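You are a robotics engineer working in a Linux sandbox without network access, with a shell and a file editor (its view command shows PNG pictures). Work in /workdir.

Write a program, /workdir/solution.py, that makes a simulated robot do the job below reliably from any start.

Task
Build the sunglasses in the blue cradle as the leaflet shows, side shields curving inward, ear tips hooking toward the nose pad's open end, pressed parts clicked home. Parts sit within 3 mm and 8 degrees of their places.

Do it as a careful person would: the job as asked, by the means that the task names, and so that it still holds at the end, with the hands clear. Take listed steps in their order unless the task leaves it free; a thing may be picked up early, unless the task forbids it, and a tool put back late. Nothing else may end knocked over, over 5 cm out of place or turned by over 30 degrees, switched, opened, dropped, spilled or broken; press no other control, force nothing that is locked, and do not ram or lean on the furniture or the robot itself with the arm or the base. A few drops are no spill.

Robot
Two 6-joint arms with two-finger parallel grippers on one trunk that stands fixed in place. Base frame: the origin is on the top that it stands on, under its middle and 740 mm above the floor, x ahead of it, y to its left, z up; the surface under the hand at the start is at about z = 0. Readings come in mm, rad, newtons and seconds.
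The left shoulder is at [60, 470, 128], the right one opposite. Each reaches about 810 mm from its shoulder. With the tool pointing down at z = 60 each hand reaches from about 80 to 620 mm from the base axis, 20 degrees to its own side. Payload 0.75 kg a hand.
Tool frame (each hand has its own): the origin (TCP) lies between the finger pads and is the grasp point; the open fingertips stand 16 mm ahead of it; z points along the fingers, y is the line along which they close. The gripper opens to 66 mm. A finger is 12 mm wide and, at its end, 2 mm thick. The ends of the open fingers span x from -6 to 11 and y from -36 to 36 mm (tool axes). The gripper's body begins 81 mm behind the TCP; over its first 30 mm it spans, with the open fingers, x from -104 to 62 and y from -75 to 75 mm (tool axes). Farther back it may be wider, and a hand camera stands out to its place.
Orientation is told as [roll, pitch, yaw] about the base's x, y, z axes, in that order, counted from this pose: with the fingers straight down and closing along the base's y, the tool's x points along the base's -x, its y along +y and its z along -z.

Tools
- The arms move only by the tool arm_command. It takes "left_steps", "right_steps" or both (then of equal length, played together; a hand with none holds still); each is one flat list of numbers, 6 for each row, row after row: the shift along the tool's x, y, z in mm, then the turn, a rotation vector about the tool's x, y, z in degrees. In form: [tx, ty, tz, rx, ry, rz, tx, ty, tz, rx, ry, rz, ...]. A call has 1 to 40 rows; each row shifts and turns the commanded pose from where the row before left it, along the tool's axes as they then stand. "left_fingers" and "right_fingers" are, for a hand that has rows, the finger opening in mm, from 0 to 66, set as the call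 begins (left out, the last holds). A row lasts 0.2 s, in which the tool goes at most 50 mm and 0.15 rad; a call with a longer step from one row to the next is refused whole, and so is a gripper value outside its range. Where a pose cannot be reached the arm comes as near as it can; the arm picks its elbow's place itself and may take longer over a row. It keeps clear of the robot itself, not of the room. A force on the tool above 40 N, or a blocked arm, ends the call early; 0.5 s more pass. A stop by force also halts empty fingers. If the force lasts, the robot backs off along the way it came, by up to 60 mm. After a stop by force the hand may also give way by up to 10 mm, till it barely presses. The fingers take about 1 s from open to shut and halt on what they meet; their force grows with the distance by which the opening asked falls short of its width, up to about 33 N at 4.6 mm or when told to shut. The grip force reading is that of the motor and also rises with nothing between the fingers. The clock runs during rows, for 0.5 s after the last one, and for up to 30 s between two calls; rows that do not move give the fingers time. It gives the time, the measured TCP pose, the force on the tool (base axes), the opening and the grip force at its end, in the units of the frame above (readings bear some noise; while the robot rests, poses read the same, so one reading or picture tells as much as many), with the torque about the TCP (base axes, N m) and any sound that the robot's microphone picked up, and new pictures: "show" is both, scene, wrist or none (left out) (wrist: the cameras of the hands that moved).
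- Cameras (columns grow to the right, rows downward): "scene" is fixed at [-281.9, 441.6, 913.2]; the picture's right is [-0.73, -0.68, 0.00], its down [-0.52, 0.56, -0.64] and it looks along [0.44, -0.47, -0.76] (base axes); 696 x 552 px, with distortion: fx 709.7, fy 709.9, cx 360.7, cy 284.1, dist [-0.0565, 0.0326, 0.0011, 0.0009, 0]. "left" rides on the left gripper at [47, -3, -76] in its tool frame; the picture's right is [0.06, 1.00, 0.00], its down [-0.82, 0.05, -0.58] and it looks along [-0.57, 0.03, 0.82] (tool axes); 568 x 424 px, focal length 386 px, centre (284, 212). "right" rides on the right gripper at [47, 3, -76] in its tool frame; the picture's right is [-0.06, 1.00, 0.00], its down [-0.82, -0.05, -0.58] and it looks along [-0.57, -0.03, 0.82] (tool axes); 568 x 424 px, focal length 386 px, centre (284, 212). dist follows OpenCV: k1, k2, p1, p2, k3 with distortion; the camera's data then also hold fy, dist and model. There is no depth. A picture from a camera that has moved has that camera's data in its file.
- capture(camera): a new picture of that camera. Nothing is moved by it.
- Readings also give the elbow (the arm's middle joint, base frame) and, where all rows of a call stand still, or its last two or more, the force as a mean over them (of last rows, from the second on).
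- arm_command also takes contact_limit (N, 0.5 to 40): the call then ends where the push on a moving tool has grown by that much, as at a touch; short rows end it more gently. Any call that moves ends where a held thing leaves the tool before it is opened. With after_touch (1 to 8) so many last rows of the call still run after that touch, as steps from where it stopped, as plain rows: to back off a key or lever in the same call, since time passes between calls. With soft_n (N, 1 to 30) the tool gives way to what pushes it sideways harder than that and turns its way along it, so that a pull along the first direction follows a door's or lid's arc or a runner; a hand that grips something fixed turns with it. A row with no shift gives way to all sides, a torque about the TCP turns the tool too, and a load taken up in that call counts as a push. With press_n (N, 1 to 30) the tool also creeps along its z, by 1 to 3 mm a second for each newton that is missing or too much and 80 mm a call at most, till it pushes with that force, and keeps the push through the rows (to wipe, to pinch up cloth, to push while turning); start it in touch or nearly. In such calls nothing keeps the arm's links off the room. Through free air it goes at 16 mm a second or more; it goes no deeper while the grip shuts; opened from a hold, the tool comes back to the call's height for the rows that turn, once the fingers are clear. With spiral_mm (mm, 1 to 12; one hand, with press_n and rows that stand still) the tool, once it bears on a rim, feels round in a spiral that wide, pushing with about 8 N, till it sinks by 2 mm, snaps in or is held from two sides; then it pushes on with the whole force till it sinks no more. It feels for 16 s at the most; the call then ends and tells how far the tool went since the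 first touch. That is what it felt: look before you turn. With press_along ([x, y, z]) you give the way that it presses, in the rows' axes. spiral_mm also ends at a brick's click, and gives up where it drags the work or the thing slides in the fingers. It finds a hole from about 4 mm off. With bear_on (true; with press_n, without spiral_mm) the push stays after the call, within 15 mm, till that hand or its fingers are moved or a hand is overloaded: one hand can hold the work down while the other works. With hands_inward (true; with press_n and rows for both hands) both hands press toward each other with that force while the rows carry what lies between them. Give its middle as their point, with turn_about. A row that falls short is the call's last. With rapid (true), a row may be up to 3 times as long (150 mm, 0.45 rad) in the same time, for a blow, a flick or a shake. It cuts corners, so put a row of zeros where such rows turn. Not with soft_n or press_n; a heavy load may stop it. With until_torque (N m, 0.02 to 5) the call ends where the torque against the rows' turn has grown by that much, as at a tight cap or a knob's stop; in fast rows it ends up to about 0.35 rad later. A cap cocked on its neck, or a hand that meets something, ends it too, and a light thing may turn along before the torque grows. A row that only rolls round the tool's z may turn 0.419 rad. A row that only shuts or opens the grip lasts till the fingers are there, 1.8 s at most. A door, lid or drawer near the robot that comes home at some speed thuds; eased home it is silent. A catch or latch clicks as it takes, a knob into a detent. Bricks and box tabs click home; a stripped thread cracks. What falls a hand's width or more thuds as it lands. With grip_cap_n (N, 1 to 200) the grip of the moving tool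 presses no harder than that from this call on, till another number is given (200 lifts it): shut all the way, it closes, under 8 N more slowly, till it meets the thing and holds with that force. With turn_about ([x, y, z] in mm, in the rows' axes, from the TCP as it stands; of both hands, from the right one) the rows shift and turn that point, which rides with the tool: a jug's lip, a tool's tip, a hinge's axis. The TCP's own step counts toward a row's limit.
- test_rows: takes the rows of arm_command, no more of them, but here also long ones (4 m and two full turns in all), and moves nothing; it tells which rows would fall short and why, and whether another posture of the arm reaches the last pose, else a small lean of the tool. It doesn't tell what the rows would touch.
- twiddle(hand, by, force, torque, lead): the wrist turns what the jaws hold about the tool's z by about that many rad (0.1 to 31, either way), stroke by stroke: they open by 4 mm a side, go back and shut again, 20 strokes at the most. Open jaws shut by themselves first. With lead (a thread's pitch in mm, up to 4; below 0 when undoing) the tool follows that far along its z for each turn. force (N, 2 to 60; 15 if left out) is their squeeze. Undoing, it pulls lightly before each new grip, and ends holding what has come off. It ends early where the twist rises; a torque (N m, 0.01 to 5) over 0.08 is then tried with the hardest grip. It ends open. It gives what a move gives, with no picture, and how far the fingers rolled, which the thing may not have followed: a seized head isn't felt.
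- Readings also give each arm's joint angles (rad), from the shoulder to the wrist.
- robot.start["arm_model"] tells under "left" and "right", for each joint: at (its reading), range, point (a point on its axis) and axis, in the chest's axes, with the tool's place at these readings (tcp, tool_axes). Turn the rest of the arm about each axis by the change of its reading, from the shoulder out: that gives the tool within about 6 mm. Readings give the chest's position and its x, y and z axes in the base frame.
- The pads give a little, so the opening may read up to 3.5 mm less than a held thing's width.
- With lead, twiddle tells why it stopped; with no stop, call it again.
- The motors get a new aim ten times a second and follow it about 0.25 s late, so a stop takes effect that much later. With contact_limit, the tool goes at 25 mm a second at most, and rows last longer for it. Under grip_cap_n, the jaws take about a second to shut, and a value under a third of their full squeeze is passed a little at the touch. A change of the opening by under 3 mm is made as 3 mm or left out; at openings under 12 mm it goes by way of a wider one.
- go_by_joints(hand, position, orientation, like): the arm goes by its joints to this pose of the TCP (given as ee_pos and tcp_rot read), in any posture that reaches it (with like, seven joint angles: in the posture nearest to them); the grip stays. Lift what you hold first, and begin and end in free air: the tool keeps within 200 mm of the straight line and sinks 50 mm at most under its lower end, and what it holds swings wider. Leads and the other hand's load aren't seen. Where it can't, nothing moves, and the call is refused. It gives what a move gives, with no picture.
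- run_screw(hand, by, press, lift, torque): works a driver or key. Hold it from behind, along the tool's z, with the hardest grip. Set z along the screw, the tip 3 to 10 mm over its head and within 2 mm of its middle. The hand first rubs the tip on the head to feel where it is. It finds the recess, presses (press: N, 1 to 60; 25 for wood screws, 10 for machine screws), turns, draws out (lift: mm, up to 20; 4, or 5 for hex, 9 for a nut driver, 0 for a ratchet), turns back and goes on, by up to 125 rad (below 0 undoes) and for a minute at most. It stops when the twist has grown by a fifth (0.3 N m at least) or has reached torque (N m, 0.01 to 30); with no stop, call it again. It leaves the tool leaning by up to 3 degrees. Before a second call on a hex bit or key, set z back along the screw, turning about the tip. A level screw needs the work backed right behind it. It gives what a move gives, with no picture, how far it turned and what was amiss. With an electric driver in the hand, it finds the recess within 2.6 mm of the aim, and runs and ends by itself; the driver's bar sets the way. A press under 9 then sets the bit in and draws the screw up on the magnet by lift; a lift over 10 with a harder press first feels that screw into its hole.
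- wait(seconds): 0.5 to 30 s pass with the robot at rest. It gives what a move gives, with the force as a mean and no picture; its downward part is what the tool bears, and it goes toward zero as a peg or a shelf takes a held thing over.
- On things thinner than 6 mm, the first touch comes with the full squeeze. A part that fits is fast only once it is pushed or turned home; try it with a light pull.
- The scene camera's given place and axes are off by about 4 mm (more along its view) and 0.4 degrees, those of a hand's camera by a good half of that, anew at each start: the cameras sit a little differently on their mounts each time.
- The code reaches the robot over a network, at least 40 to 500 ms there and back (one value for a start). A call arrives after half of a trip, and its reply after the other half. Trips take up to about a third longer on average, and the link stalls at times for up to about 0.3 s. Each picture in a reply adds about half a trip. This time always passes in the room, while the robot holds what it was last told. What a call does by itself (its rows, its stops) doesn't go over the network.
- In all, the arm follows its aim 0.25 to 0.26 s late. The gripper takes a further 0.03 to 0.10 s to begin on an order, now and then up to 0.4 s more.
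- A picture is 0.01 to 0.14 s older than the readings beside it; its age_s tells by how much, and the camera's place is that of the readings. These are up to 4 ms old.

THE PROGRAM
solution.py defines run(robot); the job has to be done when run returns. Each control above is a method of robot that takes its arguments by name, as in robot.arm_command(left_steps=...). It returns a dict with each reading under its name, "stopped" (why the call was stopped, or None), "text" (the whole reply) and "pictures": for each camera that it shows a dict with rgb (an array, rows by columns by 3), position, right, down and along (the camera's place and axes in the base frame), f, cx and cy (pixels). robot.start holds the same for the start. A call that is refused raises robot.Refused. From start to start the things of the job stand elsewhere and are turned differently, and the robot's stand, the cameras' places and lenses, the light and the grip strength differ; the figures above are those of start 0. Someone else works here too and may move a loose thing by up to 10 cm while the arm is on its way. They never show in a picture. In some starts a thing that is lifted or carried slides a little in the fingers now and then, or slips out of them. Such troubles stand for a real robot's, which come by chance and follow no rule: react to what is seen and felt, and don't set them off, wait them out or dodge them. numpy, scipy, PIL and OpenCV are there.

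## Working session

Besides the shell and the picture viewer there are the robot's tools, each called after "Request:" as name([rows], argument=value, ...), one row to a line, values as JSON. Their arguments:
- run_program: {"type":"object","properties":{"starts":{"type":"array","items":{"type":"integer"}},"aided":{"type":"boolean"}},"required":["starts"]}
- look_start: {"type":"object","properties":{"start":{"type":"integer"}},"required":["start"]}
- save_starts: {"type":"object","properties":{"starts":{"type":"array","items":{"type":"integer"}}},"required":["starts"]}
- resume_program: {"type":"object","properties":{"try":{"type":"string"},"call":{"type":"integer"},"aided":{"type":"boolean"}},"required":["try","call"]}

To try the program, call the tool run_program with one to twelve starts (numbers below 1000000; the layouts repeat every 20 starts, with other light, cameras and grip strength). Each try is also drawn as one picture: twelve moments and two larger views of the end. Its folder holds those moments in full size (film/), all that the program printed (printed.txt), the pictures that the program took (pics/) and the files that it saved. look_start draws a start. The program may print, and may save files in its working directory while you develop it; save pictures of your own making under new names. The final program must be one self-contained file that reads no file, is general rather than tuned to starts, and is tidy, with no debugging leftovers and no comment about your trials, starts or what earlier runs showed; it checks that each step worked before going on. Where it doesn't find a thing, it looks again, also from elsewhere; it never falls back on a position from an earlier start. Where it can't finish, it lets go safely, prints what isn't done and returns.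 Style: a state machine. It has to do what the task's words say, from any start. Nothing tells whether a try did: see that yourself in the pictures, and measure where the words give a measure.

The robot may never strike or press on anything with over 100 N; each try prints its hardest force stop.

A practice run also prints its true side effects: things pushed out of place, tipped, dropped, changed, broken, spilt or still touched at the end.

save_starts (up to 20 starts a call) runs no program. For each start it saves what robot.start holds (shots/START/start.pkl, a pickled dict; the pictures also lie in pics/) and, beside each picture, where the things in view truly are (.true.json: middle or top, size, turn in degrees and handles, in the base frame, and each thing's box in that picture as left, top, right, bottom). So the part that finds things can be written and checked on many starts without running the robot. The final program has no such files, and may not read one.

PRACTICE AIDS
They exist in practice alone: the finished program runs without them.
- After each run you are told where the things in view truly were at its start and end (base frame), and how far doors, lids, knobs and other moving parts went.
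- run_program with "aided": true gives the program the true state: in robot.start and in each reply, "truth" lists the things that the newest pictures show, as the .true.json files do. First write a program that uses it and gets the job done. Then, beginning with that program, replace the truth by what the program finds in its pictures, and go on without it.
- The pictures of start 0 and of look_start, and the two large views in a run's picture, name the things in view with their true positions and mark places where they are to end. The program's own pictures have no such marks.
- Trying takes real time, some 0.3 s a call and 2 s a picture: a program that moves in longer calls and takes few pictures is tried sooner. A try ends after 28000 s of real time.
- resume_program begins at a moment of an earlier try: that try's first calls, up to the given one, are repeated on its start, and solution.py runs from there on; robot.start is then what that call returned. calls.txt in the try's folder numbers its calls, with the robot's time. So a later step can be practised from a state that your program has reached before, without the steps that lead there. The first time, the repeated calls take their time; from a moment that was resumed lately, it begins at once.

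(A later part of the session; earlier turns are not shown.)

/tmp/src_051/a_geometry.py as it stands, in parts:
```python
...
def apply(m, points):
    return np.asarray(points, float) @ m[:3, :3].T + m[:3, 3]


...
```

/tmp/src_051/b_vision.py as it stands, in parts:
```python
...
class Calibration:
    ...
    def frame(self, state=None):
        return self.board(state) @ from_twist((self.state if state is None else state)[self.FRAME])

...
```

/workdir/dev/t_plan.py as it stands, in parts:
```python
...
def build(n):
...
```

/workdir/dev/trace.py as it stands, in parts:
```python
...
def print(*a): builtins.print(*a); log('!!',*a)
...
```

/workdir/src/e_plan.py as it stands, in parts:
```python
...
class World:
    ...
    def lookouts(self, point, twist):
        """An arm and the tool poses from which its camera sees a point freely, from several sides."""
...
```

View /tmp/m.jpg

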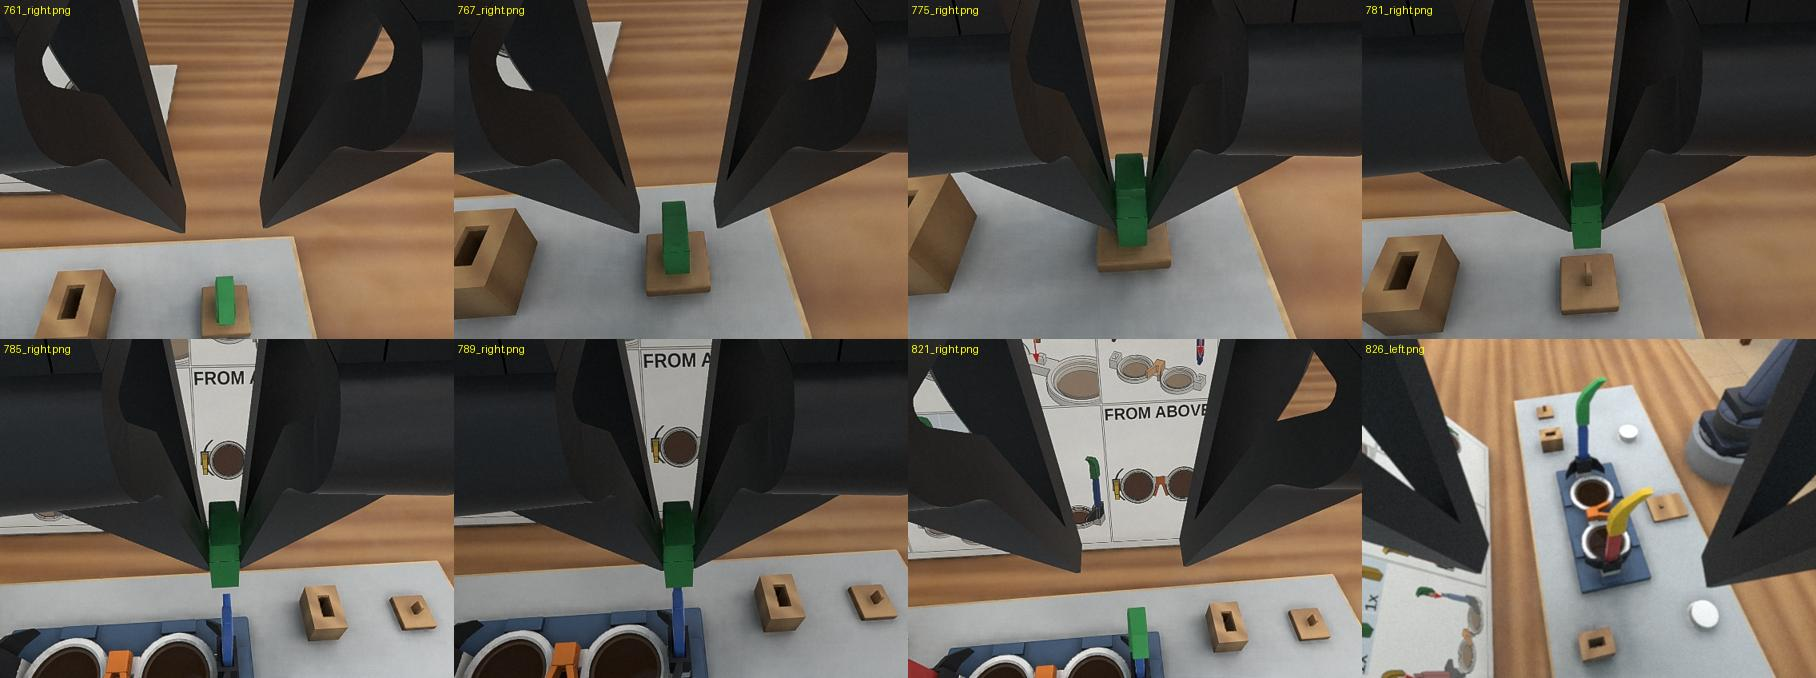

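```bash
cd /workdir; cat > dev/t_look.py <<'EOF'
exec(open('/workdir/dev/t_plan.py').read().split("if __name__")[0])
for n in eval(sys.argv[1]):
    W=build(n); out=[]; t0=time.time()
    for p in W.parts:
        if p.store is None:
            pt=apply(p.placed,p.kind.shape.middle); c=p.carrier; p.carrier=None; a,t=W.lookouts(pt,0); p.carrier=c; out.append(f'{a.name[0]}{len(t)}')
    out.append('|')
    for p in W.parts:
        p.carrier,p.local=W.frame,p.place
        a,t=W.lookouts(apply(p.placed,p.kind.shape.middle),0); out.append(f'{a.name[0]}{len(t)}')
    out.append('|')
    for tw in (0,0.7,1.4):
        a,t=W.lookouts(apply(W.frame(),60*Z),tw); out.append(f'{a.name[0]}{len(t)}')
    print(n,*out,'%.0fs'%(time.time()-t0),flush=True)
EOF
(timeout 560 python3 dev/t_look.py "range(0,20,2)" > /tmp/c.txt & timeout 560 python3 dev/t_look.py "range(1,20,2)" > /tmp/d.txt; wait); cat /tmp/c.txt /tmp/d.txt | sort -n
```

```text
0 l9 l9 l6 | l6 r9 r9 l8 r9 l8 r8 l6 r8 | r5 r6 r6 1s
1 l8 r8 r4 | l6 r9 r9 l8 r9 l8 r8 l6 r8 | r5 r6 r6 1s
2 r9 l9 r7 | l9 l7 l9 l9 l5 l8 l6 l9 l6 | l7 l8 l10 1s
3 l8 l9 r9 | l6 r9 r9 l8 r9 l8 r8 l6 r8 | r5 r6 r6 1s
4 r5 l9 r9 | l6 r9 r9 l8 r9 l8 r8 l6 r8 | r5 r6 r6 1s
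5 r9 l9 r8 | l6 r9 r9 l8 r9 l8 r8 l6 r8 | r5 r6 r6 1s
6 l7 l8 r8 | l9 r9 l9 l9 r8 l8 r8 l8 r6 | l5 l8 l8 1s
7 l9 l8 r9 | l9 l7 l9 l9 l5 l8 l6 l9 l6 | l7 l8 l10 1s
8 l9 l8 l9 | l6 r9 r9 l8 r9 l8 r8 l6 r8 | r5 r6 r6 1s
9 l8 r5 r7 | l6 r9 r9 l8 r9 l8 r8 l6 r8 | r5 r6 r6 1s
10 l9 l9 l3 | l6 r9 r9 l8 r9 l8 r8 l6 r8 | r5 r6 r6 1s
11 l9 l9 r9 | l6 r9 r9 l8 r9 l8 r8 l6 r8 | r5 r6 r6 1s
12 l9 l8 r9 | l6 r9 r9 l8 r9 l8 r8 l6 r8 | r5 r6 r6 1s
13 l9 l8 r6 | l6 r9 r9 l8 r9 l8 r8 l6 r8 | r5 r6 r6 1s
14 r9 l8 r8 | l6 r9 r9 l8 r9 l8 r8 l6 r8 | r5 r6 r6 1s
15 r9 l8 r8 | l6 r9 r9 l8 r9 l8 r8 l6 r8 | r5 r6 r6 1s
16 l6 r9 r8 | l6 r9 r9 l8 r9 l8 r8 l6 r8 | r5 r6 r6 1s
17 l9 l6 l7 | l9 r9 l9 l9 r8 l8 r8 l8 r6 | l5 l8 l8 1s
18 l9 l9 r8 | l9 r9 l9 l9 r8 l8 r8 l8 r6 | l5 l8 l8 1s
19 l6 l8 r4 | l9 l7 l9 l9 l5 l8 l6 l9 l6 | l7 l8 l10 1s
```

```bash
cd /workdir; tail -22 runs/053_start262/calls.txt | cut -c1-120; ls runs/053_start262/pics/*.png | wc -l; ls runs/053_start26[0-9]/pics/*.png | cut -d/ -f2 | uniq -c; ls runs/053_start262/pics | tail -5; ls runs/053_start262
```

```text
747 1053.3 s arm_command
748 1054.3 s arm_command
749 1055.3 s arm_command
750 1056.2 s arm_command
751 1057.2 s arm_command
752 1058.2 s arm_command
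753 1059.1 s arm_command
754 1060.0 s arm_command
755 1062.0 s arm_command
756 1063.1 s arm_command
757 1064.0 s arm_command
758 1065.2 s arm_command
759 1066.3 s arm_command
760 1067.7 s arm_command
761 1069.0 s arm_command
762 1070.3 s arm_command
763 1071.2 s arm_command
764 1076.1 s arm_command
765 1078.2 s arm_command
766 1082.6 s arm_command
767 1083.5 s arm_command
768 1090.4 s arm_command
109
     89 053_start260
     89 053_start261
    109 053_start262
     90 053_start263
     89 053_start264
     97 053_start265
    111 053_start266
     89 053_start267
    123 053_start268
     96 053_start269
789_right.png
821_right.json
821_right.png
826_left.json
826_left.png
calls.txt
film
film.png
pics
printed.txt
solution.py
```

```bash
cd /workdir && md5sum solution.py /tmp/final_053.py && wc -l solution.py src/*.py && ls runs | tail -15
```

```text
c7b28a7dbabc372bbe50c23ade7dc7be  solution.py
c7b28a7dbabc372bbe50c23ade7dc7be  /tmp/final_053.py
  2343 solution.py
   429 src/a_geometry.py
   339 src/b_vision.py
   377 src/c_fit.py
   182 src/d_arm.py
   477 src/e_plan.py
   539 src/f_job.py
  4686 total
052_start256
052_start257
052_start259
053_start260
053_start261
053_start262
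053_start263
053_start264
053_start265
053_start266
053_start267
053_start268
053_start269
053_start270
053_start271
```

```bash
cd /workdir && sed -n 1,420p solution.py
```

```text
"""Builds the sunglasses in the blue cradle.

Every thing is a small set of convex solids. The hand cameras track the edges of these
solids, which calibrates the arms and locates board, frame and parts. A state machine
then takes each part of the leaflet through find, pick, carry, fit and check.
Lengths are in mm and angles in rad; poses are 4 x 4 matrices.
"""
import contextlib
import functools
import itertools
from dataclasses import dataclass

import cv2
import numpy as np
from scipy.spatial import ConvexHull

X, Y, Z = np.eye(3)
IDENTITY = np.eye(4)
DEG = np.pi / 180


# ---------------------------------------------------------------- poses

def pose(rotation=None, position=(0, 0, 0)):
    m = np.eye(4)
    m[:3, 3] = position
    if rotation is not None:
        m[:3, :3] = rotation
    return m


def shift(*position):
    return pose(position=np.ravel(position))


def turn(vector):
    return cv2.Rodrigues(np.asarray(vector, float))[0]


def turn_vector(rotation):
    return cv2.Rodrigues(np.ascontiguousarray(rotation))[0].ravel()


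def turn_between(a, b):
    """The smallest rotation that takes direction a to direction b."""
    axis = np.cross(a, b)
    if np.linalg.norm(axis) < 1e-6:
        axis = np.cross(a, X if abs(a[0]) < 0.9 else Y)
    return turn(unit(axis) * angle(a, b))


def inverse(m):
    return pose(m[:3, :3].T, -m[:3, :3].T @ m[:3, 3])


def apply(m, points):
    return np.asarray(points, float) @ m[:3, :3].T + m[:3, 3]


def from_twist(v):
    return pose(turn(v[3:]), v[:3])


def to_twist(m):
    return np.r_[m[:3, 3], turn_vector(m[:3, :3])]


def turned_about(point, vector):
    return shift(point) @ pose(turn(vector)) @ shift(-np.asarray(point, float))


def blend(a, b, share):
    return a @ from_twist(share * to_twist(inverse(a) @ b))


def unit(v):
    return np.asarray(v, float) / np.linalg.norm(v)


def angle(a, b):
    return np.arccos(np.clip(unit(a) @ unit(b), -1, 1))


def size(v):
    return float(np.linalg.norm(v))


def beyond(v, slack):
    """The part of a vector that is longer than a slack."""
    return v * (1 - slack / max(size(v), slack))


# ---------------------------------------------------------------- shapes

COLOURS = dict(
    white=(225, 222, 220), cradle=(60, 85, 125), mat=(170, 170, 172), wood=(175, 125, 75),
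    table=(160, 105, 62), black=(30, 30, 32), robot=(48, 48, 52), red=(205, 55, 55),
    blue=(45, 85, 175), green=(60, 160, 80), yellow=(190, 160, 35), orange=(230, 112, 38),
    brown=(75, 48, 30), rim=(215, 180, 135))
MATERIALS = list(COLOURS)
PALETTE = np.array(list(COLOURS.values()), float)


def rectangle(x0, x1, y0, y1, z):
    return np.array([[x0, y0, z], [x1, y0, z], [x1, y1, z], [x0, y1, z]], float)


def centred(half_x, half_y, z, x=0, y=0):
    return rectangle(x - half_x, x + half_x, y - half_y, y + half_y, z)


def upright(x, y0, y1, z0, z1):
    return np.array([[x, y0, z0], [x, y1, z0], [x, y1, z1], [x, y0, z1]], float)


def loft(first, second, material, edges='fsj'):
    """A convex solid between two outlines; edges names those that show: of the first
    outline, of the second, and those that join the two."""
    return np.vstack([first, second]), material, edges


def box(x0, x1, y0, y1, z0, z1, material, edges='fsj'):
    return loft(rectangle(x0, x1, y0, y1, z0), rectangle(x0, x1, y0, y1, z1), material, edges)


def tube(outer0, outer1, inner0, inner1, material):
    def wall(outer, inner, k):
        return np.array([outer[k], outer[k - 1], inner[k - 1], inner[k]])
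    return [loft(wall(outer0, inner0, k), wall(outer1, inner1, k), material) for k in range(4)]


def ring(y, profile, material, count=28):
    r, z = np.array(profile, float).T
    cuts = [np.c_[r * np.cos(a), y + r * np.sin(a), z] for a in np.linspace(0, 2 * np.pi, count + 1)]
    return [loft(a, b, material, 'j') for a, b in zip(cuts, cuts[1:])]


def disc(x, y, radius, z0, z1, material, edges='fs', count=40):
    a = np.arange(count) * 2 * np.pi / count
    rims = [np.c_[x + radius * np.cos(a), y + radius * np.sin(a), np.full(count, z)] for z in (z0, z1)]
    return loft(*rims, material, edges)


def faces(points):
    """The planes of a convex hull, as rows of outward normal and offset."""
    return np.unique(ConvexHull(points).equations.round(5), axis=0)


def distinct(directions):
    """The three axes, and those of the directions that differ from all before them."""
    kept = np.eye(3)
    for direction in directions:
        if np.abs(kept @ direction).max() < np.cos(0.15):
            kept = np.vstack([kept, direction])
    return kept


class Shape:
    """Convex solids, with their face planes and with samples along their visible edges."""

    def __init__(self, solids, spacing=1.5, is_round=False):
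        self.solids, self.corners, self.is_round = solids, [corners for corners, _, _ in solids], is_round
        self.materials = [MATERIALS.index(material) for _, material, _ in solids]
        self.material, self.vertices = solids[0][1], np.vstack(self.corners)
        self.centres = np.array([c.mean(0) for c in self.corners])
        self.radii = np.array([np.linalg.norm(c - c.mean(0), axis=1).max() for c in self.corners])
        self.planes = [faces(c) for c in self.corners]
        self.starts = np.cumsum([0] + [len(c) for c in self.corners[:-1]])
        self.middle = (self.vertices.min(0) + self.vertices.max(0)) / 2
        self.radius = np.linalg.norm(self.vertices - self.middle, axis=1).max()
        samples = [np.zeros((0, 6))]
        for corners, _, edges in solids:
            n = len(corners) // 2
            pairs = dict(f=[(k, (k + 1) % n) for k in range(n)],
                         s=[(n + k, n + (k + 1) % n) for k in range(n)],
                         j=[(k, n + k) for k in range(n)])
            for i, j in itertools.chain(*(pairs[kind] for kind in edges)):
                run = corners[j] - corners[i]
                if size(run) > 0.8:
                    count = int(np.clip(round(size(run) / spacing), 1, 120))
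                    shares = (np.arange(count)[:, None] + 0.5) / count
                    samples.append(np.c_[corners[i] + shares * run, np.tile(unit(run), (count, 1))])
        self.points, self.tangents = np.hsplit(np.vstack(samples), 2)

    def weight(self):
        """The centre of gravity."""
        return np.average(self.centres, axis=0, weights=[ConvexHull(c).volume for c in self.corners])

    def resting_faces(self):
        """The outward normals of the sides on which the shape lies without tipping."""
        planes, stable = faces(self.vertices), []
        heights = -(planes[:, :3] @ self.weight + planes[:, 3])
        for height, normal in sorted(zip(heights, planes[:, :3]), key=lambda side: side[0]):
            slant = np.sqrt(np.maximum(1 - (planes[:, :3] @ normal) ** 2, 0))
            others = slant > 0.03
            inside = -(planes[others, :3] @ (self.weight + height * normal) + planes[others, 3]) / slant[others]
            if inside.min() > 0.15 * height and all(angle(normal, known) > 0.2 for known in stable):
                stable.append(normal)
        return stable

    def falls_back(self, face, down):
        """Whether the shape, let go with this direction down, surely settles on that face."""
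        tipped = turn_vector(turn_between(face, down))
        tipped *= 1 + 10 * DEG / max(size(tipped), 1e-6)
        heights = [((self.vertices - self.weight) @ turn(share * tipped) @ face).max() for share in (0, 0.5, 0.9, 1)]
        return bool((np.diff(heights) >= 0).all())

    def axes(self):
        """The directions of its faces."""
        return distinct(np.vstack(self.planes)[:, :3])

    def runs(self):
        """The directions of the edges that join the outlines of its first solids."""
        return distinct([unit(run) for c in self.corners[:2] for run in c[len(c) // 2:] - c[:len(c) // 2]])

    def squashed(self, middle, axis, share):
        """The shape with only this share of its width along an axis."""
        return Shape([(c - (1 - share) * np.outer((c - middle) @ axis, axis), *rest) for c, *rest in self.solids], 1.0)

    def spans(self, placed, axes):
        """Where each solid begins and ends along each axis."""
        along = apply(placed, self.vertices) @ axes.T
        return np.minimum.reduceat(along, self.starts), np.maximum.reduceat(along, self.starts)


def gap_between(movers, scene, enough=30.0):
    """A lower bound on the distance between two lists of (shape, pose); below 0 where they overlap."""
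    for (first, here), (second, there) in itertools.product(movers, scene):
        if size(apply(here, first.middle) - apply(there, second.middle)) - first.radius - second.radius < enough:
            crossed = np.cross((first.runs @ here[:3, :3].T)[:, None], there[:3, :3].T).reshape(-1, 3)
            axes = np.vstack([first.axes @ here[:3, :3].T, second.axes @ there[:3, :3].T,
                              crossed / np.maximum(np.linalg.norm(crossed, axis=1, keepdims=True), 1e-3)])
            (low, high), (other_low, other_high) = first.spans(here, axes), second.spans(there, axes)
            enough = min(enough, np.maximum(low[:, None] - other_high, other_low - high[:, None]).max(2).min())
    return enough


def bottom(shape, placed):
    return apply(placed, shape.vertices)[:, 2].min()


def lying(shape, face, yaw, middle, floor):
    """The pose of a shape that lies on one of its sides."""
    placed = pose(turn(yaw * Z) @ turn_between(face, -Z), middle) @ shift(-shape.middle)
    return shift(0, 0, floor - bottom(shape, placed)) @ placed


# The board's and the frame's origin is on the table, under the middle of the frame.
BOARD_TOP = 9.0
BOARD_X, BOARD_Y = (-120, 80), (-250, 250)
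RIM_Y, SOCKET_X, SOCKET_Y, STUD_X = 34.0, 4.0, 66.0, 7.5
HOLDER_X, HOLDER_Y, PEG_Y, PEDESTAL_X, PEDESTAL_Y = 35.0, 135.0, 205.0, -75.0, 130.0


def holder_solids():
    """What stands on the board's mat: the cradle and the holders of the parts."""
    solids = [box(-37.3, 37.3, -82.3, 82.3, BOARD_TOP, 17, 'cradle'),
              box(-108, -64.2, -17, 17, BOARD_TOP, 14.3, 'wood'),
              box(-80, -76, -2, 2, 14.3, 19.5, 'wood', '')]
    for s in (-1, 1):
        solids += [box(u * 27.2, u * 35, s * 22, s * 46, 17, 21, 'cradle', '') for u in (-1, 1)]
        solids += [box(-8, 16, s * 72.7, s * 80, 17, 21, 'cradle', ''),
                   disc(PEDESTAL_X, s * PEDESTAL_Y, 13, BOARD_TOP, 21, 'mat', '', 12),
                   loft(*(centred(11.8, 11.8, z, HOLDER_X, s * PEG_Y) for z in (BOARD_TOP, 14.7)), 'wood'),
                   loft(*(centred(2.8, 1.3, z, HOLDER_X, s * PEG_Y) for z in (14.7, 25)), 'wood', '')]
        solids += tube(*(centred(a, b, z, HOLDER_X, s * HOLDER_Y)
                         for a, b in ((15, 11), (7.7, 4.1)) for z in (BOARD_TOP, 33)), 'wood')
    return solids


def board_shape():
    return Shape([box(*BOARD_X, *BOARD_Y, 0, 7.9, 'wood', ''), box(*BOARD_X, *BOARD_Y, 7.9, 8, 'rim', 's'),
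                  box(-115, 75, -245, 245, 8, BOARD_TOP, 'mat', ''), *holder_solids()], 2.5)


def frame_shape():
    solids = [box(2, 13, -12, 12, 17, 23.3, 'white'),
              loft(centred(2.4, 2.4, 23.3, STUD_X), centred(2.4, 2.4, 27.2, STUD_X), 'white'),
              loft(centred(2.4, 2.4, 27.2, STUD_X), centred(1.8, 1.8, 29.7, STUD_X), 'white', 's')]
    for s in (-1, 1):
        def cut(a, b, z):
            return centred(a, b, z, SOCKET_X, s * 66.15)
        solids += ring(s * RIM_Y, [(18.75, 17), (21.45, 17), (21.45, 20.3), (18.75, 20.3)], 'white')
        solids += ring(s * RIM_Y, [(21.45, 17), (26.5, 17), (26.5, 23.5), (22.8, 23.5), (21.45, 21.2)], 'white')
        solids += tube(cut(9.05, 5.7, 17), cut(9.05, 5.7, 28.2), cut(4.2, 2.25, 17), cut(4.2, 2.25, 28.2), 'white')
        solids += tube(cut(9.05, 5.7, 28.2), cut(9.05, 5.7, 30), cut(4.2, 2.25, 28.2), cut(5.2, 3.2, 30), 'white')
        solids += [box(-4, 12, s * 56, s * 61, 17, 21, 'white', '')]
    return Shape(solids, 2.0)


# A part's origin is the middle of its lower end, and its axes are those of its place.
def lens_shape():
    return Shape([disc(0, 0, 21, 0, 4, 'brown')], is_round=True)


def nose_shape():
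    solids = tube(*(centred(half, half, z) for half in (6.05, 2.9) for z in (0, 7)), 'orange')
    solids += [loft(centred(6.05, 6.05, 7), centred(6.05, 6.05, 11), 'orange')]
    solids += [loft(upright(-6, s * 2.2, s * 6, 1.1, 11), upright(-23.4, s * 8, s * 11, 1.1, 11), 'orange', 'sj')
               for s in (-1, 1)]
    return Shape(solids, 1.0)


def temple_shape(colour):
    return Shape([loft(centred(4, 2, 0), centred(4, 2, 10), colour),
                  loft(centred(5.8, 2.25, 10), centred(5.8, 2.25, 76.5), colour),
                  loft(centred(5.8, 2.25, 76.5), centred(4.1, 1.65, 85.5), colour, 'sj'),
                  loft(centred(3.05, 1.4, 85.5), centred(3.05, 1.4, 100), colour, 'j'),
                  loft(centred(3.05, 1.4, 100), centred(2.4, 1.0, 101), colour, 's')])


def shield_shape():
    solids = tube(*(centred(a, b, z) for a, b in ((9.25, 5.55), (6.9, 3.35)) for z in (0, 22)), 'black')
    for s in (-1, 1):
        root, bend, end = (upright(s * 9.25, -1.45, 1.45, 0, 21.9), upright(s * 17, 2, 4.9, 0, 18.85),
                           upright(s * 24.5, 9.5, 12.3, 0, 8.8))
        solids += [loft(root, bend, 'black', 'j'), loft(bend, end, 'black', 'sj')]
    return Shape(solids)


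def tip_shape(colour):
    cuts = [centred(6.45, 4.5, 0), centred(6.45, 4.5, 15), rectangle(-6.7, 4.7, -3.9, 3.9, 26),
            rectangle(-12.5, -1.8, -3.3, 3.3, 37), rectangle(-23, -15.3, -2.7, 2.7, 48)]
    return Shape([loft(a, b, colour) for a, b in zip(cuts, cuts[1:])])


FINGERTIP = np.array([3.4, 0, 15.7])        # middle of the line between the tips, tool frame


def finger_shape(side):
    def cut(back, thickness):
        return rectangle(-1.55 - 0.355 * back, 8.4 + 0.21 * back, side * (0.098 * back - 0.1),
                         side * thickness, FINGERTIP[2] - back)
    a = np.arange(8) * np.pi / 4
    bulge = [np.c_[21 + 10 * np.cos(a), np.full(8, side * y), 10 * np.sin(a) - 53] for y in (6.5, 27)]
    return Shape([loft(cut(0, 1.55), cut(35, 15.7), 'robot', 'fj'), loft(cut(35, 15.7), cut(55, 26), 'robot', ''),
                  loft(cut(55, 26), cut(76, 28), 'robot', ''), loft(*bulge, 'robot', ''),
                  box(-18, 24, side * 7, side * 28, -82, -58, 'robot', '')], 1.0)


BOARD, HOLDERS, FRAME = board_shape(), Shape(holder_solids()), frame_shape()
TABLE = Shape([box(-150, 800, -700, 700, -30, 0, 'table', '')])
LEAFLET = Shape([loft(centred(96, 210, 0), centred(1, 210, 265, x=38), 'white')], 6.0)
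STANDS = Shape([disc(0, 0, 54, 0, 62, 'robot', '', 12), disc(0, 0, 29, 62, 700, 'robot', '', 12),
                *(disc(60, y, radius, 0, top, 'robot', '', 16)
                  for y in (-470, 470) for radius, top in ((114, 18), (76, 170)))])
FINGERS = {side: finger_shape(side) for side in (-1, 1)}
GRIPPER = Shape([box(-42, 24, -75, 75, -108, -79, 'robot'), box(-48, 26, -28, 28, -215, -108, 'robot'),
                 box(24, 62, -12, 12, -94, -66, 'robot'), box(-106, -48, -24, 24, -152, -102, 'robot')], 8.0)
WALL = Shape([box(-150, 800, 0, 30, 0, 700, 'mat', '')])
LINK = Shape([box(-28, 28, -28, 28, -300, 20, 'robot', '')])


def fingers_at(tool, gap):
    return [(FINGERS[side], tool @ shift(0, side * gap / 2, 0)) for side in (-1, 1)]


# ---------------------------------------------------------------- arm geometry

UPPER_ARM, FOREARM, HAND_LENGTH = np.array([59.55, 0, 300]), 300.0, 199.7
JOINT_LOW = np.array([-2.9, -1.0, 0.33, -2.9, 0.25, -2.9])
JOINT_HIGH = np.array([2.9, 1.17, 2.9, 2.9, 2.15, 2.9])
JOINT_FRICTION = np.array([0.0015, 0.008, 0.005, 0.002, 0.003, 0.001])    # rad that a joint trails
JOINT_STIFFNESS = 1000 * np.array([340, 340, 340, 100, 100, 100])       # N mm / rad
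TOOL_DOWN = np.diag([-1.0, 1.0, -1.0])


def tool_rotation(yaw, pitch=0.0):
    return turn(yaw * Z) @ turn(pitch * Y) @ TOOL_DOWN


def forward(side, q):
    """Tool pose from joint angles; side is 1 for the left arm and -1 for the right."""
    upper = turn(q[0] * Z) @ turn(q[1] * Y)
    fore = upper @ turn(q[2] * Y)
    tool = fore @ turn(q[3] * Z) @ turn(q[4] * Y) @ turn(q[5] * Z)
    return pose(tool, shoulder(side) + upper @ UPPER_ARM + FOREARM * fore[:, 2] + HAND_LENGTH * tool[:, 2])


def backward(side, tool):
    """Joint angles for a tool pose; beyond its reach the arm comes out straight."""
    wrist = tool[:3, 3] - HAND_LENGTH * tool[:3, 2] - shoulder(side)
    upper, lean = size(UPPER_ARM), np.arctan2(UPPER_ARM[0], UPPER_ARM[2])
    bend = np.arccos(np.clip((wrist @ wrist - upper ** 2 - FOREARM ** 2) / (2 * upper * FOREARM), -1, 1))
    waist = np.arctan2(wrist[1], wrist[0])
    lift = (np.arctan2(size(wrist[:2]), wrist[2]) - lean
            - np.arctan2(FOREARM * np.sin(bend), upper + FOREARM * np.cos(bend)))
    m = (turn(waist * Z) @ turn((lift + bend + lean) * Y)).T @ tool[:3, :3]
    return np.array([waist, lift, bend + lean, np.arctan2(m[1, 2], m[0, 2]),
                     np.arccos(np.clip(m[2, 2], -1, 1)), np.arctan2(m[2, 1], -m[2, 0])])


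def to_spare(joints):
    """How far the joints are from their nearest limit."""
    return np.minimum(joints - JOINT_LOW, JOINT_HIGH - joints).min()


def hand_at(side, tool):
    """The gripper's body and the forearm."""
    q = backward(side, tool)
    wrist = pose(turn(q[0] * Z) @ turn((q[1] + q[2]) * Y), apply(tool, -HAND_LENGTH * Z))
    return [(GRIPPER, tool), (LINK, wrist)]


def elbow(side, q):
    return shoulder(side) + turn(q[0] * Z) @ turn(q[1] * Y) @ UPPER_ARM


def shoulder(side):
    return np.array([60.0, 470.0 * side, 128.0])


def camera_mount(side):
    along = unit([-0.5742, 0.0343 * side, 0.818])
    down = unit(np.cross(along, [0.06 * side, 1, 0]))
    return pose(np.c_[np.cross(down, along), down, along], (47.15, -2.75 * side, -76.35))
```

```bash
cd /workdir && cat src/f_job.py | sed -n 1,290p
```

```text
# ---------------------------------------------------------------- the state machine

MOST_TROUBLES = 12          # for one part, before the job is given up
MOST_NUDGES = 3             # of the frame, when it has come out of its cradle
PAD_STIFFNESS = 40.0        # N for each mm by which the opening reads less than what is held
FIRM = 31.0                 # N: the press that clicks a part home
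VIEWS = [((185, 90), 350, 35), ((185, 270), 350, 35), ((400, 100), 400, 0), ((170, 60), 260, 12), ((440, 400), 380, 0)]
SLIDES = [(0.4, 0.5, 0.8, 0.03, 0.02, 0.03), (3, 0.5, 4, 0.04, 0.2, 0.04), (7, 0.5, 9, 0.05, 0.45, 0.05)]
FEELERS = [(0, 0), (0.7, 0), (-0.7, 0), (0, 0.6), (0, -0.6), (1.4, 0), (-1.4, 0)]    # mm beside a mouth, in turn


def upright_spread(placed, point, spreads, across=Y):
    """The spread of a part's pose about a point: along two level axes, the second near across, and up."""
    forth = unit(np.cross(across, Z))
    return spread_about(spreads, inverse(placed) @ pose(np.c_[forth, np.cross(Z, forth), Z], point))


class Job:
    """Each state is a method that gives the next state. A Trouble in any of them leads to recover."""

    def __init__(self, robot):
        self.world = World(robot)
        self.part, self.arm, self.plan, self.gripped = self.world.parts[0], self.world.arms[0], None, None
        self.surveys, self.overview, self.earlier_clicks, self.nudges = 0, [], 0, 0

    def run(self):
        state = self.survey
        while state:
            try:
                state = state()
            except (Trouble, ValueError, cv2.error) as trouble:     # a fit that breaks down is a trouble too
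                print(f'{self.part.name}: {trouble}')
                self.part.troubles += 1
                state = self.recover if self.part.troubles < MOST_TROUBLES + 3 else None
        missing = [part.name for part in self.world.parts if not part.done]
        missing += ['frame back in its cradle'] * (self.world.way_to_cradle() is not None)
        print('Not done: ' + ', '.join(missing) if missing else 'The sunglasses are built.')

    def clicks(self):
        return sum(arm.clicks for arm in self.world.arms)

    def clicked(self):
        """Whether the part in work has been heard to click."""
        return self.clicks() > self.earlier_clicks

    # -------- finding

    def survey(self):
        """Looks over the table with each hand in turn, from other places each time."""
        world, pictures = self.world, []
        self.surveys, self.overview, world.board_found = self.surveys + 1, [], False
        world.park(reversed(world.arms))
        for arm in reversed(world.arms):
            if not world.held(arm):
                arm.grip(66)
            for (x, y), distance, pitch in VIEWS:
                strays = world.random.uniform(-1, 1, (6, 3)) * (40, 50, 0.5) * (self.surveys > 1)
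                tools = (looking_at((x + dx, y * arm.side + dy, 0), distance, yaw, pitch * DEG)
                         for dx, dy, yaw in strays)
                for tool in [tool for tool in tools if world.stands_free(arm, tool)][:1]:
                    world.travel(arm, tool)
                    pictures.append(self.find_board(arm))
            world.park([arm])
        if sum(picture.shows_board for picture in pictures) < 4:
            world.board_found = False
            raise Trouble('the board is not seen')
        world.see_room(pictures)
        self.overview = pictures
        return self.carry if self.holder() else self.find

    def find_board(self, arm):
        """One picture of the survey; the board is sought in all of it if it is not where it was."""
        world, picture = self.world, arm.picture()
        if not arm.seated and not world.held(arm):
            arm.seated = world.calibration.see_fingers(picture)
        if self.surveys > 1 or world.board_found:
            world.take_in(picture)
        if not picture.shows_board and not world.board_found:
            world.calibration.place_board(guess_board(picture, arm.tool() @ world.calibration.mount(arm.side)))
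            world.take_in(picture)
        world.board_found |= picture.shows_board
        return picture

    def find(self):
        """Takes a close look at what the survey shows of the parts that are missing."""
        world = self.world
        for part in world.parts:
            if part.carrier is None:
                points = sightings(part.kind.shape, [world.view(picture) for picture in self.overview])
                any(self.identify(part, point) for point in points[:5])
        self.overview = []
        if self.part.carrier is None:
            raise Trouble('it is not found')
        return self.survey if self.surveys < 2 and not all(part.carrier for part in world.parts) else self.choose

    def circle(self, point, count):
        """Yields an arm again and again, each time with its camera on a point from another side."""
        world = self.world
        arm, tools = world.lookouts(point, 0.7 * self.part.troubles)
        world.park(other for other in world.arms if other is not arm)
        arm.grip(66)
        for tool in tools[:count]:
            world.travel(arm, tool)
            yield arm

    def identify(self, part, point):
        """Finds how a part lies near a point, from as many sides as it takes to be sure."""
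        world, shape, pictures, placed = self.world, part.kind.shape, [], None
        part.carrier = None
        for arm in self.circle(point, 5):
            pictures.append(world.look(arm))
            if len(pictures) > 1:
                views = [world.view(picture) for picture in pictures]
                near = [seen for seen in sightings(shape, views) if size(seen - point) < 35]
                middle = near[0] if near else point
                placed, lead = recognise(shape, middle, world.floors(middle), views)
                if lead > 0.12 if placed is not None else len(pictures) > 1 + bool(near):
                    break
        if placed is not None:
            part.ride(world.board, placed)
        return placed is not None

    def sight(self, picture, part, spreads):
        """Finds a part that stands still in a picture, near where it is thought to be."""
        shape, placed = part.kind.shape, part.placed
        spread = upright_spread(placed, apply(placed, shape.middle), spreads)
        view = self.world.view(picture, part)
        found = track(shape, placed, spread, view)
        return found if found is None or shape.is_round else without_depth(shape, found, placed, spread, view)

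    # -------- taking

    def choose(self):
        """Turns to the next part of the leaflet and plans how to move it."""
        world = self.world
        waiting = [part for part in world.parts if not part.done]
        if self.to_be_nudged():
            return self.nudge
        if not waiting:
            return self.inspect
        part = self.part = waiting[0]
        if part.carrier is None:
            return self.survey
        for twin in waiting[1:] * (not part.troubles):
            if twin.kind is part.kind and twin.carrier and twin.placed[1, 3] > part.placed[1, 3]:
                (part.carrier, part.local), (twin.carrier, twin.local) = ((twin.carrier, twin.local),
                                                                          (part.carrier, part.local))
        world.park(world.arms)
        if world.way_home(part) is not None:
            return self.coax
        self.plan = world.plan(part, part.placed, world.picks(part, part.placed))
        if self.plan:
            self.arm = self.plan.arm
            return self.pick
        if part.troubles % 2:
            return self.free
        part.carrier = None
        raise Trouble('there is no way to grip it')

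    def pick(self):
        """Comes down on the part with open fingers, watching it, and grips it."""
        world, part, arm, grasp = self.world, self.part, self.arm, self.plan.grasp
        way, opening = way_in(part.placed @ grasp.hand), world.access(arm, part, part.placed, grasp)[1]

        def hand(height):
            return shift(-height * way) @ part.placed @ grasp.hand

        misses, part.misses = part.misses, (*part.misses, (arm, hand(0)[:3, :3]))
        arm.grip(opening)
        hover = world.headroom(arm, hand(0), opening, world.scene(arm), way=way)
        world.travel(arm, hand(hover + 10))
        arm.reach(hand(hover))
        for height in (hover, 16):
            arm.lower(hand(height), way=way, near=4)
            placed = self.sight(world.look(arm), part, [2, 2, 0.3, 0.03, 0.03, 0.05])
            if placed is not None:
                part.ride(world.board, placed)
            elif height < hover or in_view(arm, apply(part.placed, grasp.pinch.middle)):
                part.carrier = None
                raise Trouble('it is not where it was')
        if arm.lower(hand(0), way=way, stride=5) > 2:
            raise Trouble('the fingers met something on the way down')
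        arm.grip(0, part.kind.squeeze)
        if not self.grips():
            arm.grip(opening)
            raise Trouble('the fingers did not close on it')
        part.misses = misses
        return self.lift

    def grips(self):
        width = self.plan.grasp.pinch.width
        return (0.45 * width if self.part.kind.soft else width - 3.5) < self.arm.gap < width + 1.5

    def holder(self):
        return self.arm if self.part.carrier == self.arm.tool else None

    def lift(self):
        """Measures the part in the fingers while its height is known, and lifts it clear."""
        world, part, arm, pinch = self.world, self.part, self.arm, self.plan.grasp.pinch
        part.ride(arm.tool, part.placed)
        part.local = self.gripped = between_pads(part.local, pinch)
        self.watch(self.world.look(arm), [1.5, 0.5, 0.4, 0.03, 0.04, 0.03])
        self.gripped = part.local
        world.calibration.after_contact(0.5)
        self.withdraw(arm)
        if not self.grips() or not self.watch(world.look(arm)):
            raise Trouble('it is not seen in the fingers')
        return self.carry

    def watch(self, picture, spreads=SLIDES[0]):
        """Finds the held part in a picture: as it was gripped, or else slid in the fingers."""
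        part, arm = self.part, self.arm
        shape, view, tool = part.kind.shape, self.world.view(picture, part), arm.tool()
        guess, best, pinch = tool @ self.gripped, -1, self.plan.grasp.pinch
        share = (arm.gap + arm.squeeze / PAD_STIFFNESS) / pinch.width
        squashed = part.kind.soft and share < 0.95
        if squashed:
            shape = shape.squashed(pinch.middle, pinch.axis, share)
        for widths, enough in zip((spreads, *SLIDES[1:]), (0.8, 0.4, 0)):
            spread = upright_spread(guess, apply(tool, FINGERTIP), widths, tool[:3, 1])
            placed = track(shape, guess, spread, view)
            if placed is not None and (fit := even_agreement(shape, placed, view)) > best + 0.12:
                vague = squashed or part.kind.soft and widths is not spreads
                part.ride(arm.tool, without_depth(shape, placed, guess, spread, view) if vague else placed)
                best, self.gripped = fit, self.gripped if widths is spreads else part.local
            if best > enough:
                break
        return best >= 0

    def withdraw(self, arm):
        """Takes a hand straight up until it is clear of all things, also if it then opens, or as far as it can."""
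        world, tool, height = self.world, arm.tool(), 0
        scene, held = world.scene(arm), world.held(arm)
        openings = [arm.gap] if held else [arm.gap, 66]
        while any(world.room(arm, shift(0, 0, height) @ tool, opening, scene, held) < CLEAR for opening in openings):
            height += 10
            if height > 160 or np.isinf(world.strain(arm, shift(0, 0, height + 10) @ tool)):
                break
        if height:
            arm.rise(height)

    # -------- carrying and fitting

    def carry(self):
        """Takes the held part above where it is to go; plans anew after a trouble or a slide."""
        world, part, arm = self.world, self.part, self.arm
        slid = to_twist(part.local @ self.plan.grasp.hand)
        if part.troubles or size(slid[3:]) > 8 * DEG or size(apply(from_twist(slid), FINGERTIP) - FINGERTIP) > 4:
            grasp = Grasp(self.plan.grasp.pinch, inverse(part.local))
            self.plan = world.plan(part, None, [(arm, grasp, 0)]) or self.plan
        self.hover()
        return self.set_down if self.plan.symmetry is None else self.insert

    def hover(self):
        world, arm = self.world, self.arm
        least = 30 if self.plan.symmetry is None else 30 + self.part.kind.lead
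        height = world.headroom(arm, self.holding(0), arm.gap, world.scene(arm), world.held(arm)) or least
        world.travel(arm, self.holding(height + 10))
        arm.reach(self.holding(height), self.part.local[:3, 3])

    def holding(self, height, aside=(0, 0)):
        """The tool pose that has the held part so far above where it is to go."""
        part, plan = self.part, self.plan
        if plan.symmetry is None:
            return shift(*aside, height) @ plan.target @ inverse(part.local)
        place = self.world.frame() @ part.place
        if part.mate:
            top = apply(part.mate.placed, (0, 0, place[2, 3] + min(height, part.kind.lead) - part.mate.placed[2, 3]))
            place[:2, 3] = top[:2]
        return place @ shift(*aside, height) @ plan.symmetry @ inverse(part.local)

    def sight_mouth(self):
        """One picture that shows the held part together with what it goes on."""
        world, mate, fitting = self.world, self.part.mate, self.plan.symmetry is not None
        picture = world.look(self.arm)
        if not self.grips() or not self.watch(picture):
            raise Trouble('it is not seen in the fingers')
        if fitting and not picture.shows_board:
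            world.board_found = False
            raise Trouble('the frame is not seen')
        if fitting and mate:
            seated = world.frame() @ mate.place
            spread = upright_spread(seated, seated[:3, 3], [0.3, 0.3, 0.2, 0.006, 0.006, 0.01])
            placed = track(mate.kind.shape, seated, spread, world.view(picture, mate))
            mate.ride(world.frame, seated if placed is None else placed)

    def sink(self, height, aside=(0, 0), **options):
        """Lowers the held part to a height above its place; gives the distance that is left."""
```

```bash
cd /workdir && cat src/f_job.py | sed -n 290,540p
```

```text
        """Lowers the held part to a height above its place; gives the distance that is left."""
        return self.arm.lower(self.holding(height, aside), self.part.local[:3, 3], **options)

    def insert(self):
        """Aims the part at its mouth, feels it in, and presses it home if that is done in the grip."""
        part, kind, arm = self.part, self.part.kind, self.arm
        self.earlier_clicks = self.clicks()
        for aside in FEELERS:
            for above, near in ((16, 4), (5, 1.5)):
                self.sink(kind.lead + above, aside, near=near)
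                self.sight_mouth()
            self.sink(max(kind.lead + 1.5, kind.let_go), aside, stride=2)
            if self.sink(kind.entered, aside, stride=2.5) < 2.5:
                break
            arm.rise(kind.lead + 22 - (arm.error(self.holding(0)) @ -Z))
            self.world.calibration.after_contact(0.5)
        else:
            raise Trouble('it does not go in')
        if kind.seated_by == 'grip':
            self.push_home(aside)
        elif self.sink(kind.let_go, aside, stride=8, near=1) > 4:
            raise Trouble('it sticks on the way down')
        self.let_go(self.world.frame, self.world.frame() @ part.place)
        return self.check

    def push_home(self, aside):
        """Presses the held part till it clicks; it may slide in the fingers meanwhile."""
        for _ in range(3):
            self.sink(-4, aside, stride=2, press=FIRM, within=20)
            if self.clicked():
                return
            self.sight_mouth()
        raise Trouble('it does not click')

    def let_go(self, carrier, placed):
        """Opens the fingers as wide as there is room, and withdraws."""
        world, part, arm, pinch = self.world, self.part, self.arm, self.plan.grasp.pinch

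        def room(opening):
            return min(world.room(arm, shift(0, 0, up) @ arm.tool(), opening, scene, enough=2) for up in (0, 10, 25))

        part.ride(carrier, placed)
        scene = world.scene(arm, part)
        openings = [min(pinch.width + slack, 66) for slack in (pinch.slacks[0] + 8, *pinch.slacks)]
        arm.grip(next((opening for opening in openings if room(opening) > room(pinch.width) - 0.5), openings[-1]))
        world.calibration.after_contact()
        self.withdraw(arm)

    def set_down(self):
        """Puts the part on the mat, from where it can be gripped better."""
        shape, plan = self.part.kind.shape, self.plan
        self.sink(14, near=4)
        self.sight_mouth()
        self.sink(bottom(shape, plan.settled) - bottom(shape, plan.target) - 0.5, stride=3)
        self.let_go(self.world.board, plan.settled)
        return self.review

    def review(self):
        """Looks how a part lies that has been put down."""
        part = self.part
        part.troubles += 1
        if part.troubles >= MOST_TROUBLES or not self.identify(part, apply(part.placed, part.kind.shape.middle)):
            raise Trouble('it does not lie where it was put down')
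        return self.choose

    def check(self):
        """Looks whether the part is in its place, and goes on by what is still to do."""
        world, part = self.world, self.part
        middle = apply(world.frame() @ part.place, part.kind.shape.middle)
        arms = itertools.chain([self.arm], self.circle(middle, 3))
        if not any(self.shows_in_place(world.look(arm), part) for arm in arms):
            self.identify(part, middle)
            raise Trouble('it is not in its place')
        if self.to_be_pressed(part):
            return self.press
        part.done, self.earlier_clicks = True, self.clicks()
        return self.choose

    def to_be_pressed(self, part):
        return part.kind.seated_by == 'fingertips' and not part.done and not self.clicked()

    def shows_in_place(self, picture, part):
        """Whether a picture shows a part seated, or lying ready to be pressed home."""
        placed = self.sight(picture, part, [1, 1, 1.5, 0.05, 0.05, 0.04])
        if placed is None:
            return False
        away = to_twist(inverse(self.world.frame() @ part.place) @ placed)
        height, lean = (6, 12) if self.to_be_pressed(part) else (2.5, 7)
        aside = 1.8 if part.kind.shape.is_round else 2.5
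        return size(away[:2]) < aside and away[2] < height and size(away[3:]) < lean * DEG

    def poise(self, point, way=0 * X):
        """Brings shut fingertips just above a point of the part, turned so that they can go on along a way.
        Gives the arm, and a function for its tool's pose at a height above the point."""
        world = self.world
        arm, turned = world.plan_touch(self.part, point, way)
        self.arm, own = arm, apply(inverse(world.frame()), point)

        def hand(height):
            return shift(apply(world.frame(), own) + height * Z) @ turned

        world.park(other for other in world.arms if other is not arm)
        arm.grip(0)
        hover = world.headroom(arm, hand(0), 0, world.scene(arm)) or 60
        world.travel(arm, hand(hover + 10))
        arm.reach(hand(hover))
        arm.lower(hand(12), near=4)
        world.look(arm)
        arm.lower(hand(4), stride=5, near=1.5)
        return arm, hand

    def press(self):
        """Clicks the part home with the shut fingertips."""
        world, part = self.world, self.part
        arm, hand = self.poise(apply(world.frame() @ part.place, part.kind.shape.vertices[:, 2].max() * Z))
        arm.lower(hand(-5), stride=2, press=FIRM, within=11)
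        world.calibration.after_contact()
        self.withdraw(arm)
        if not self.clicked():
            arm.grip(66)
            part.troubles += 1
            if part.troubles >= MOST_TROUBLES:
                raise Trouble('it does not click')
        return self.check

    def drag(self, point, way):
        """Lays the shut fingertips on a point of the part and draws it along a level way."""
        arm, hand = self.poise(point, way)
        arm.lower(hand(-5), stride=2)
        arm.go(shift(0, 0, -1.5) @ arm.aim)
        for _ in range(12):
            left = arm.error(shift(way) @ hand(0)) * (1, 1, 0)
            if left @ way <= 0.7 * size(way):
                break
            arm.go(shift(min(size(left), 4) * unit(left)) @ arm.aim)
        self.world.calibration.after_contact()
        self.withdraw(arm)
        arm.grip(66)

    def coax(self):
        """Levels a lens that lies askew on its rim, by a touch near its high edge, and draws it in."""
        world, part = self.world, self.part
        way = world.way_home(part)
        outward = unit(-way + 1e-3 * X)
        self.drag(top_of(part.kind.shape, part.placed) + 16.5 * outward + 2 * Z, way - outward)
        part.ride(world.frame, world.frame() @ part.place)
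        return self.check

    def to_be_nudged(self):
        world = self.world
        return (world.way_to_cradle() is not None and self.nudges < MOST_NUDGES
                and all(lens.done for lens in world.lenses))

    def nudge(self):
        """Draws the frame back into its cradle, by the lens on the side that lies on the ridge."""
        world, way = self.world, self.world.way_to_cradle()
        self.nudges += 1
        lens = min(world.lenses, key=lambda lens: lens.placed[:3, 3] @ way)
        self.drag(top_of(lens.kind.shape, lens.placed) + 4 * Z, way + unit(way))
        world.calibration.after_contact(play=size(way))
        for arm in self.circle(apply(world.frame(), 20 * Z), 2):
            world.look(arm)
        return self.choose

    def free(self):
        """Draws a part that cannot be gripped into the open."""
        part, way = self.part, self.world.way_out(self.part)
        self.drag(top_of(part.kind.shape, part.placed), way)
        part.ride(self.world.board, shift(way) @ part.placed)
        return self.review

    # -------- trouble, and the end

    def recover(self):
        """Frees the hands, sees whether and how the part is still held, and picks up the job from there."""
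        world, part, holder = self.world, self.part, self.holder()
        for arm in world.arms:
            with contextlib.suppress(Trouble):
                self.withdraw(arm)
        seen = holder and self.watch(world.look(holder)) and self.grips()
        if holder and holder.gap < 1:
            part.carrier = None
        if part.troubles >= MOST_TROUBLES:
            return self.finish
        if not world.board_found:
            return self.survey
        if self.holder():
            return self.carry if seen and part.troubles % 4 else self.put_aside
        return self.find if self.overview else self.choose

    def put_aside(self):
        """Puts the held part gently on a free spot of the mat, as it is."""
        world, part, arm = self.world, self.part, self.arm
        shape, placed, grasp = part.kind.shape, part.placed, Grasp(self.plan.grasp.pinch, inverse(part.local))
        plans = []
        for room, spot in world.free_spots(part):
            target = shift(*(spot - apply(placed, shape.middle))[:2], spot[2] - bottom(shape, placed)) @ placed
            plans.append(Plan(arm, grasp, target, world.strain(arm, target @ grasp.hand) + 60 / room))
        plan = world.cheapest(part, None, plans)
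        if not plan:
            raise Trouble('there is no room to put it down')
        self.plan = plan
        self.hover()
        self.sink(0, stride=6)
        self.let_go(world.board, plan.target)
        return self.review

    def inspect(self):
        """Looks at the whole work from several sides, till each part has been seen in its place."""
        world, unseen = self.world, self.world.parts
        for arm in self.circle(apply(world.frame(), 60 * Z), 6):
            picture = world.look(arm)
            unseen = [part for part in unseen if not self.shows_in_place(picture, part)]
            if not unseen:
                break
        if self.to_be_nudged():
            return self.nudge
        for part in unseen:
            part.done = False
        return self.finish

    def finish(self):
        """Puts down what is still held and takes the hands away."""
        if self.holder():
            self.put_aside()
        self.world.park(self.world.arms)


def in_view(arm, point):
    """Whether a point is well inside the picture of a hand's camera."""
    return angle(apply(inverse(arm.tool() @ MOUNTS[arm.side]), point), Z) < 24 * DEG


def top_of(shape, placed):
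    """A point on top of a shape, near its centre of gravity."""
    above = pose(TOOL_DOWN, apply(placed, shape.weight) + 500 * Z)
    centre = min(apply(inverse(above) @ placed, shape.centres), key=lambda centre: size(centre[:2]))
    ray = centre / centre[2]
    return apply(above, ray * cast(seen_from(above, [(shape, placed)]), ray[None])[0])


def between_pads(local, pinch):
    """A part's pose in the tool once the fingers have squared and centred it."""
    axis, middle = local[:3, :3] @ pinch.axis, apply(local, pinch.middle)
    squared = turned_about(middle, turn_vector(turn_between(axis, np.sign(axis[1]) * Y))) @ local
    return shift(0, -middle[1], 0) @ squared


def run(robot):
    Job(robot).run()
```

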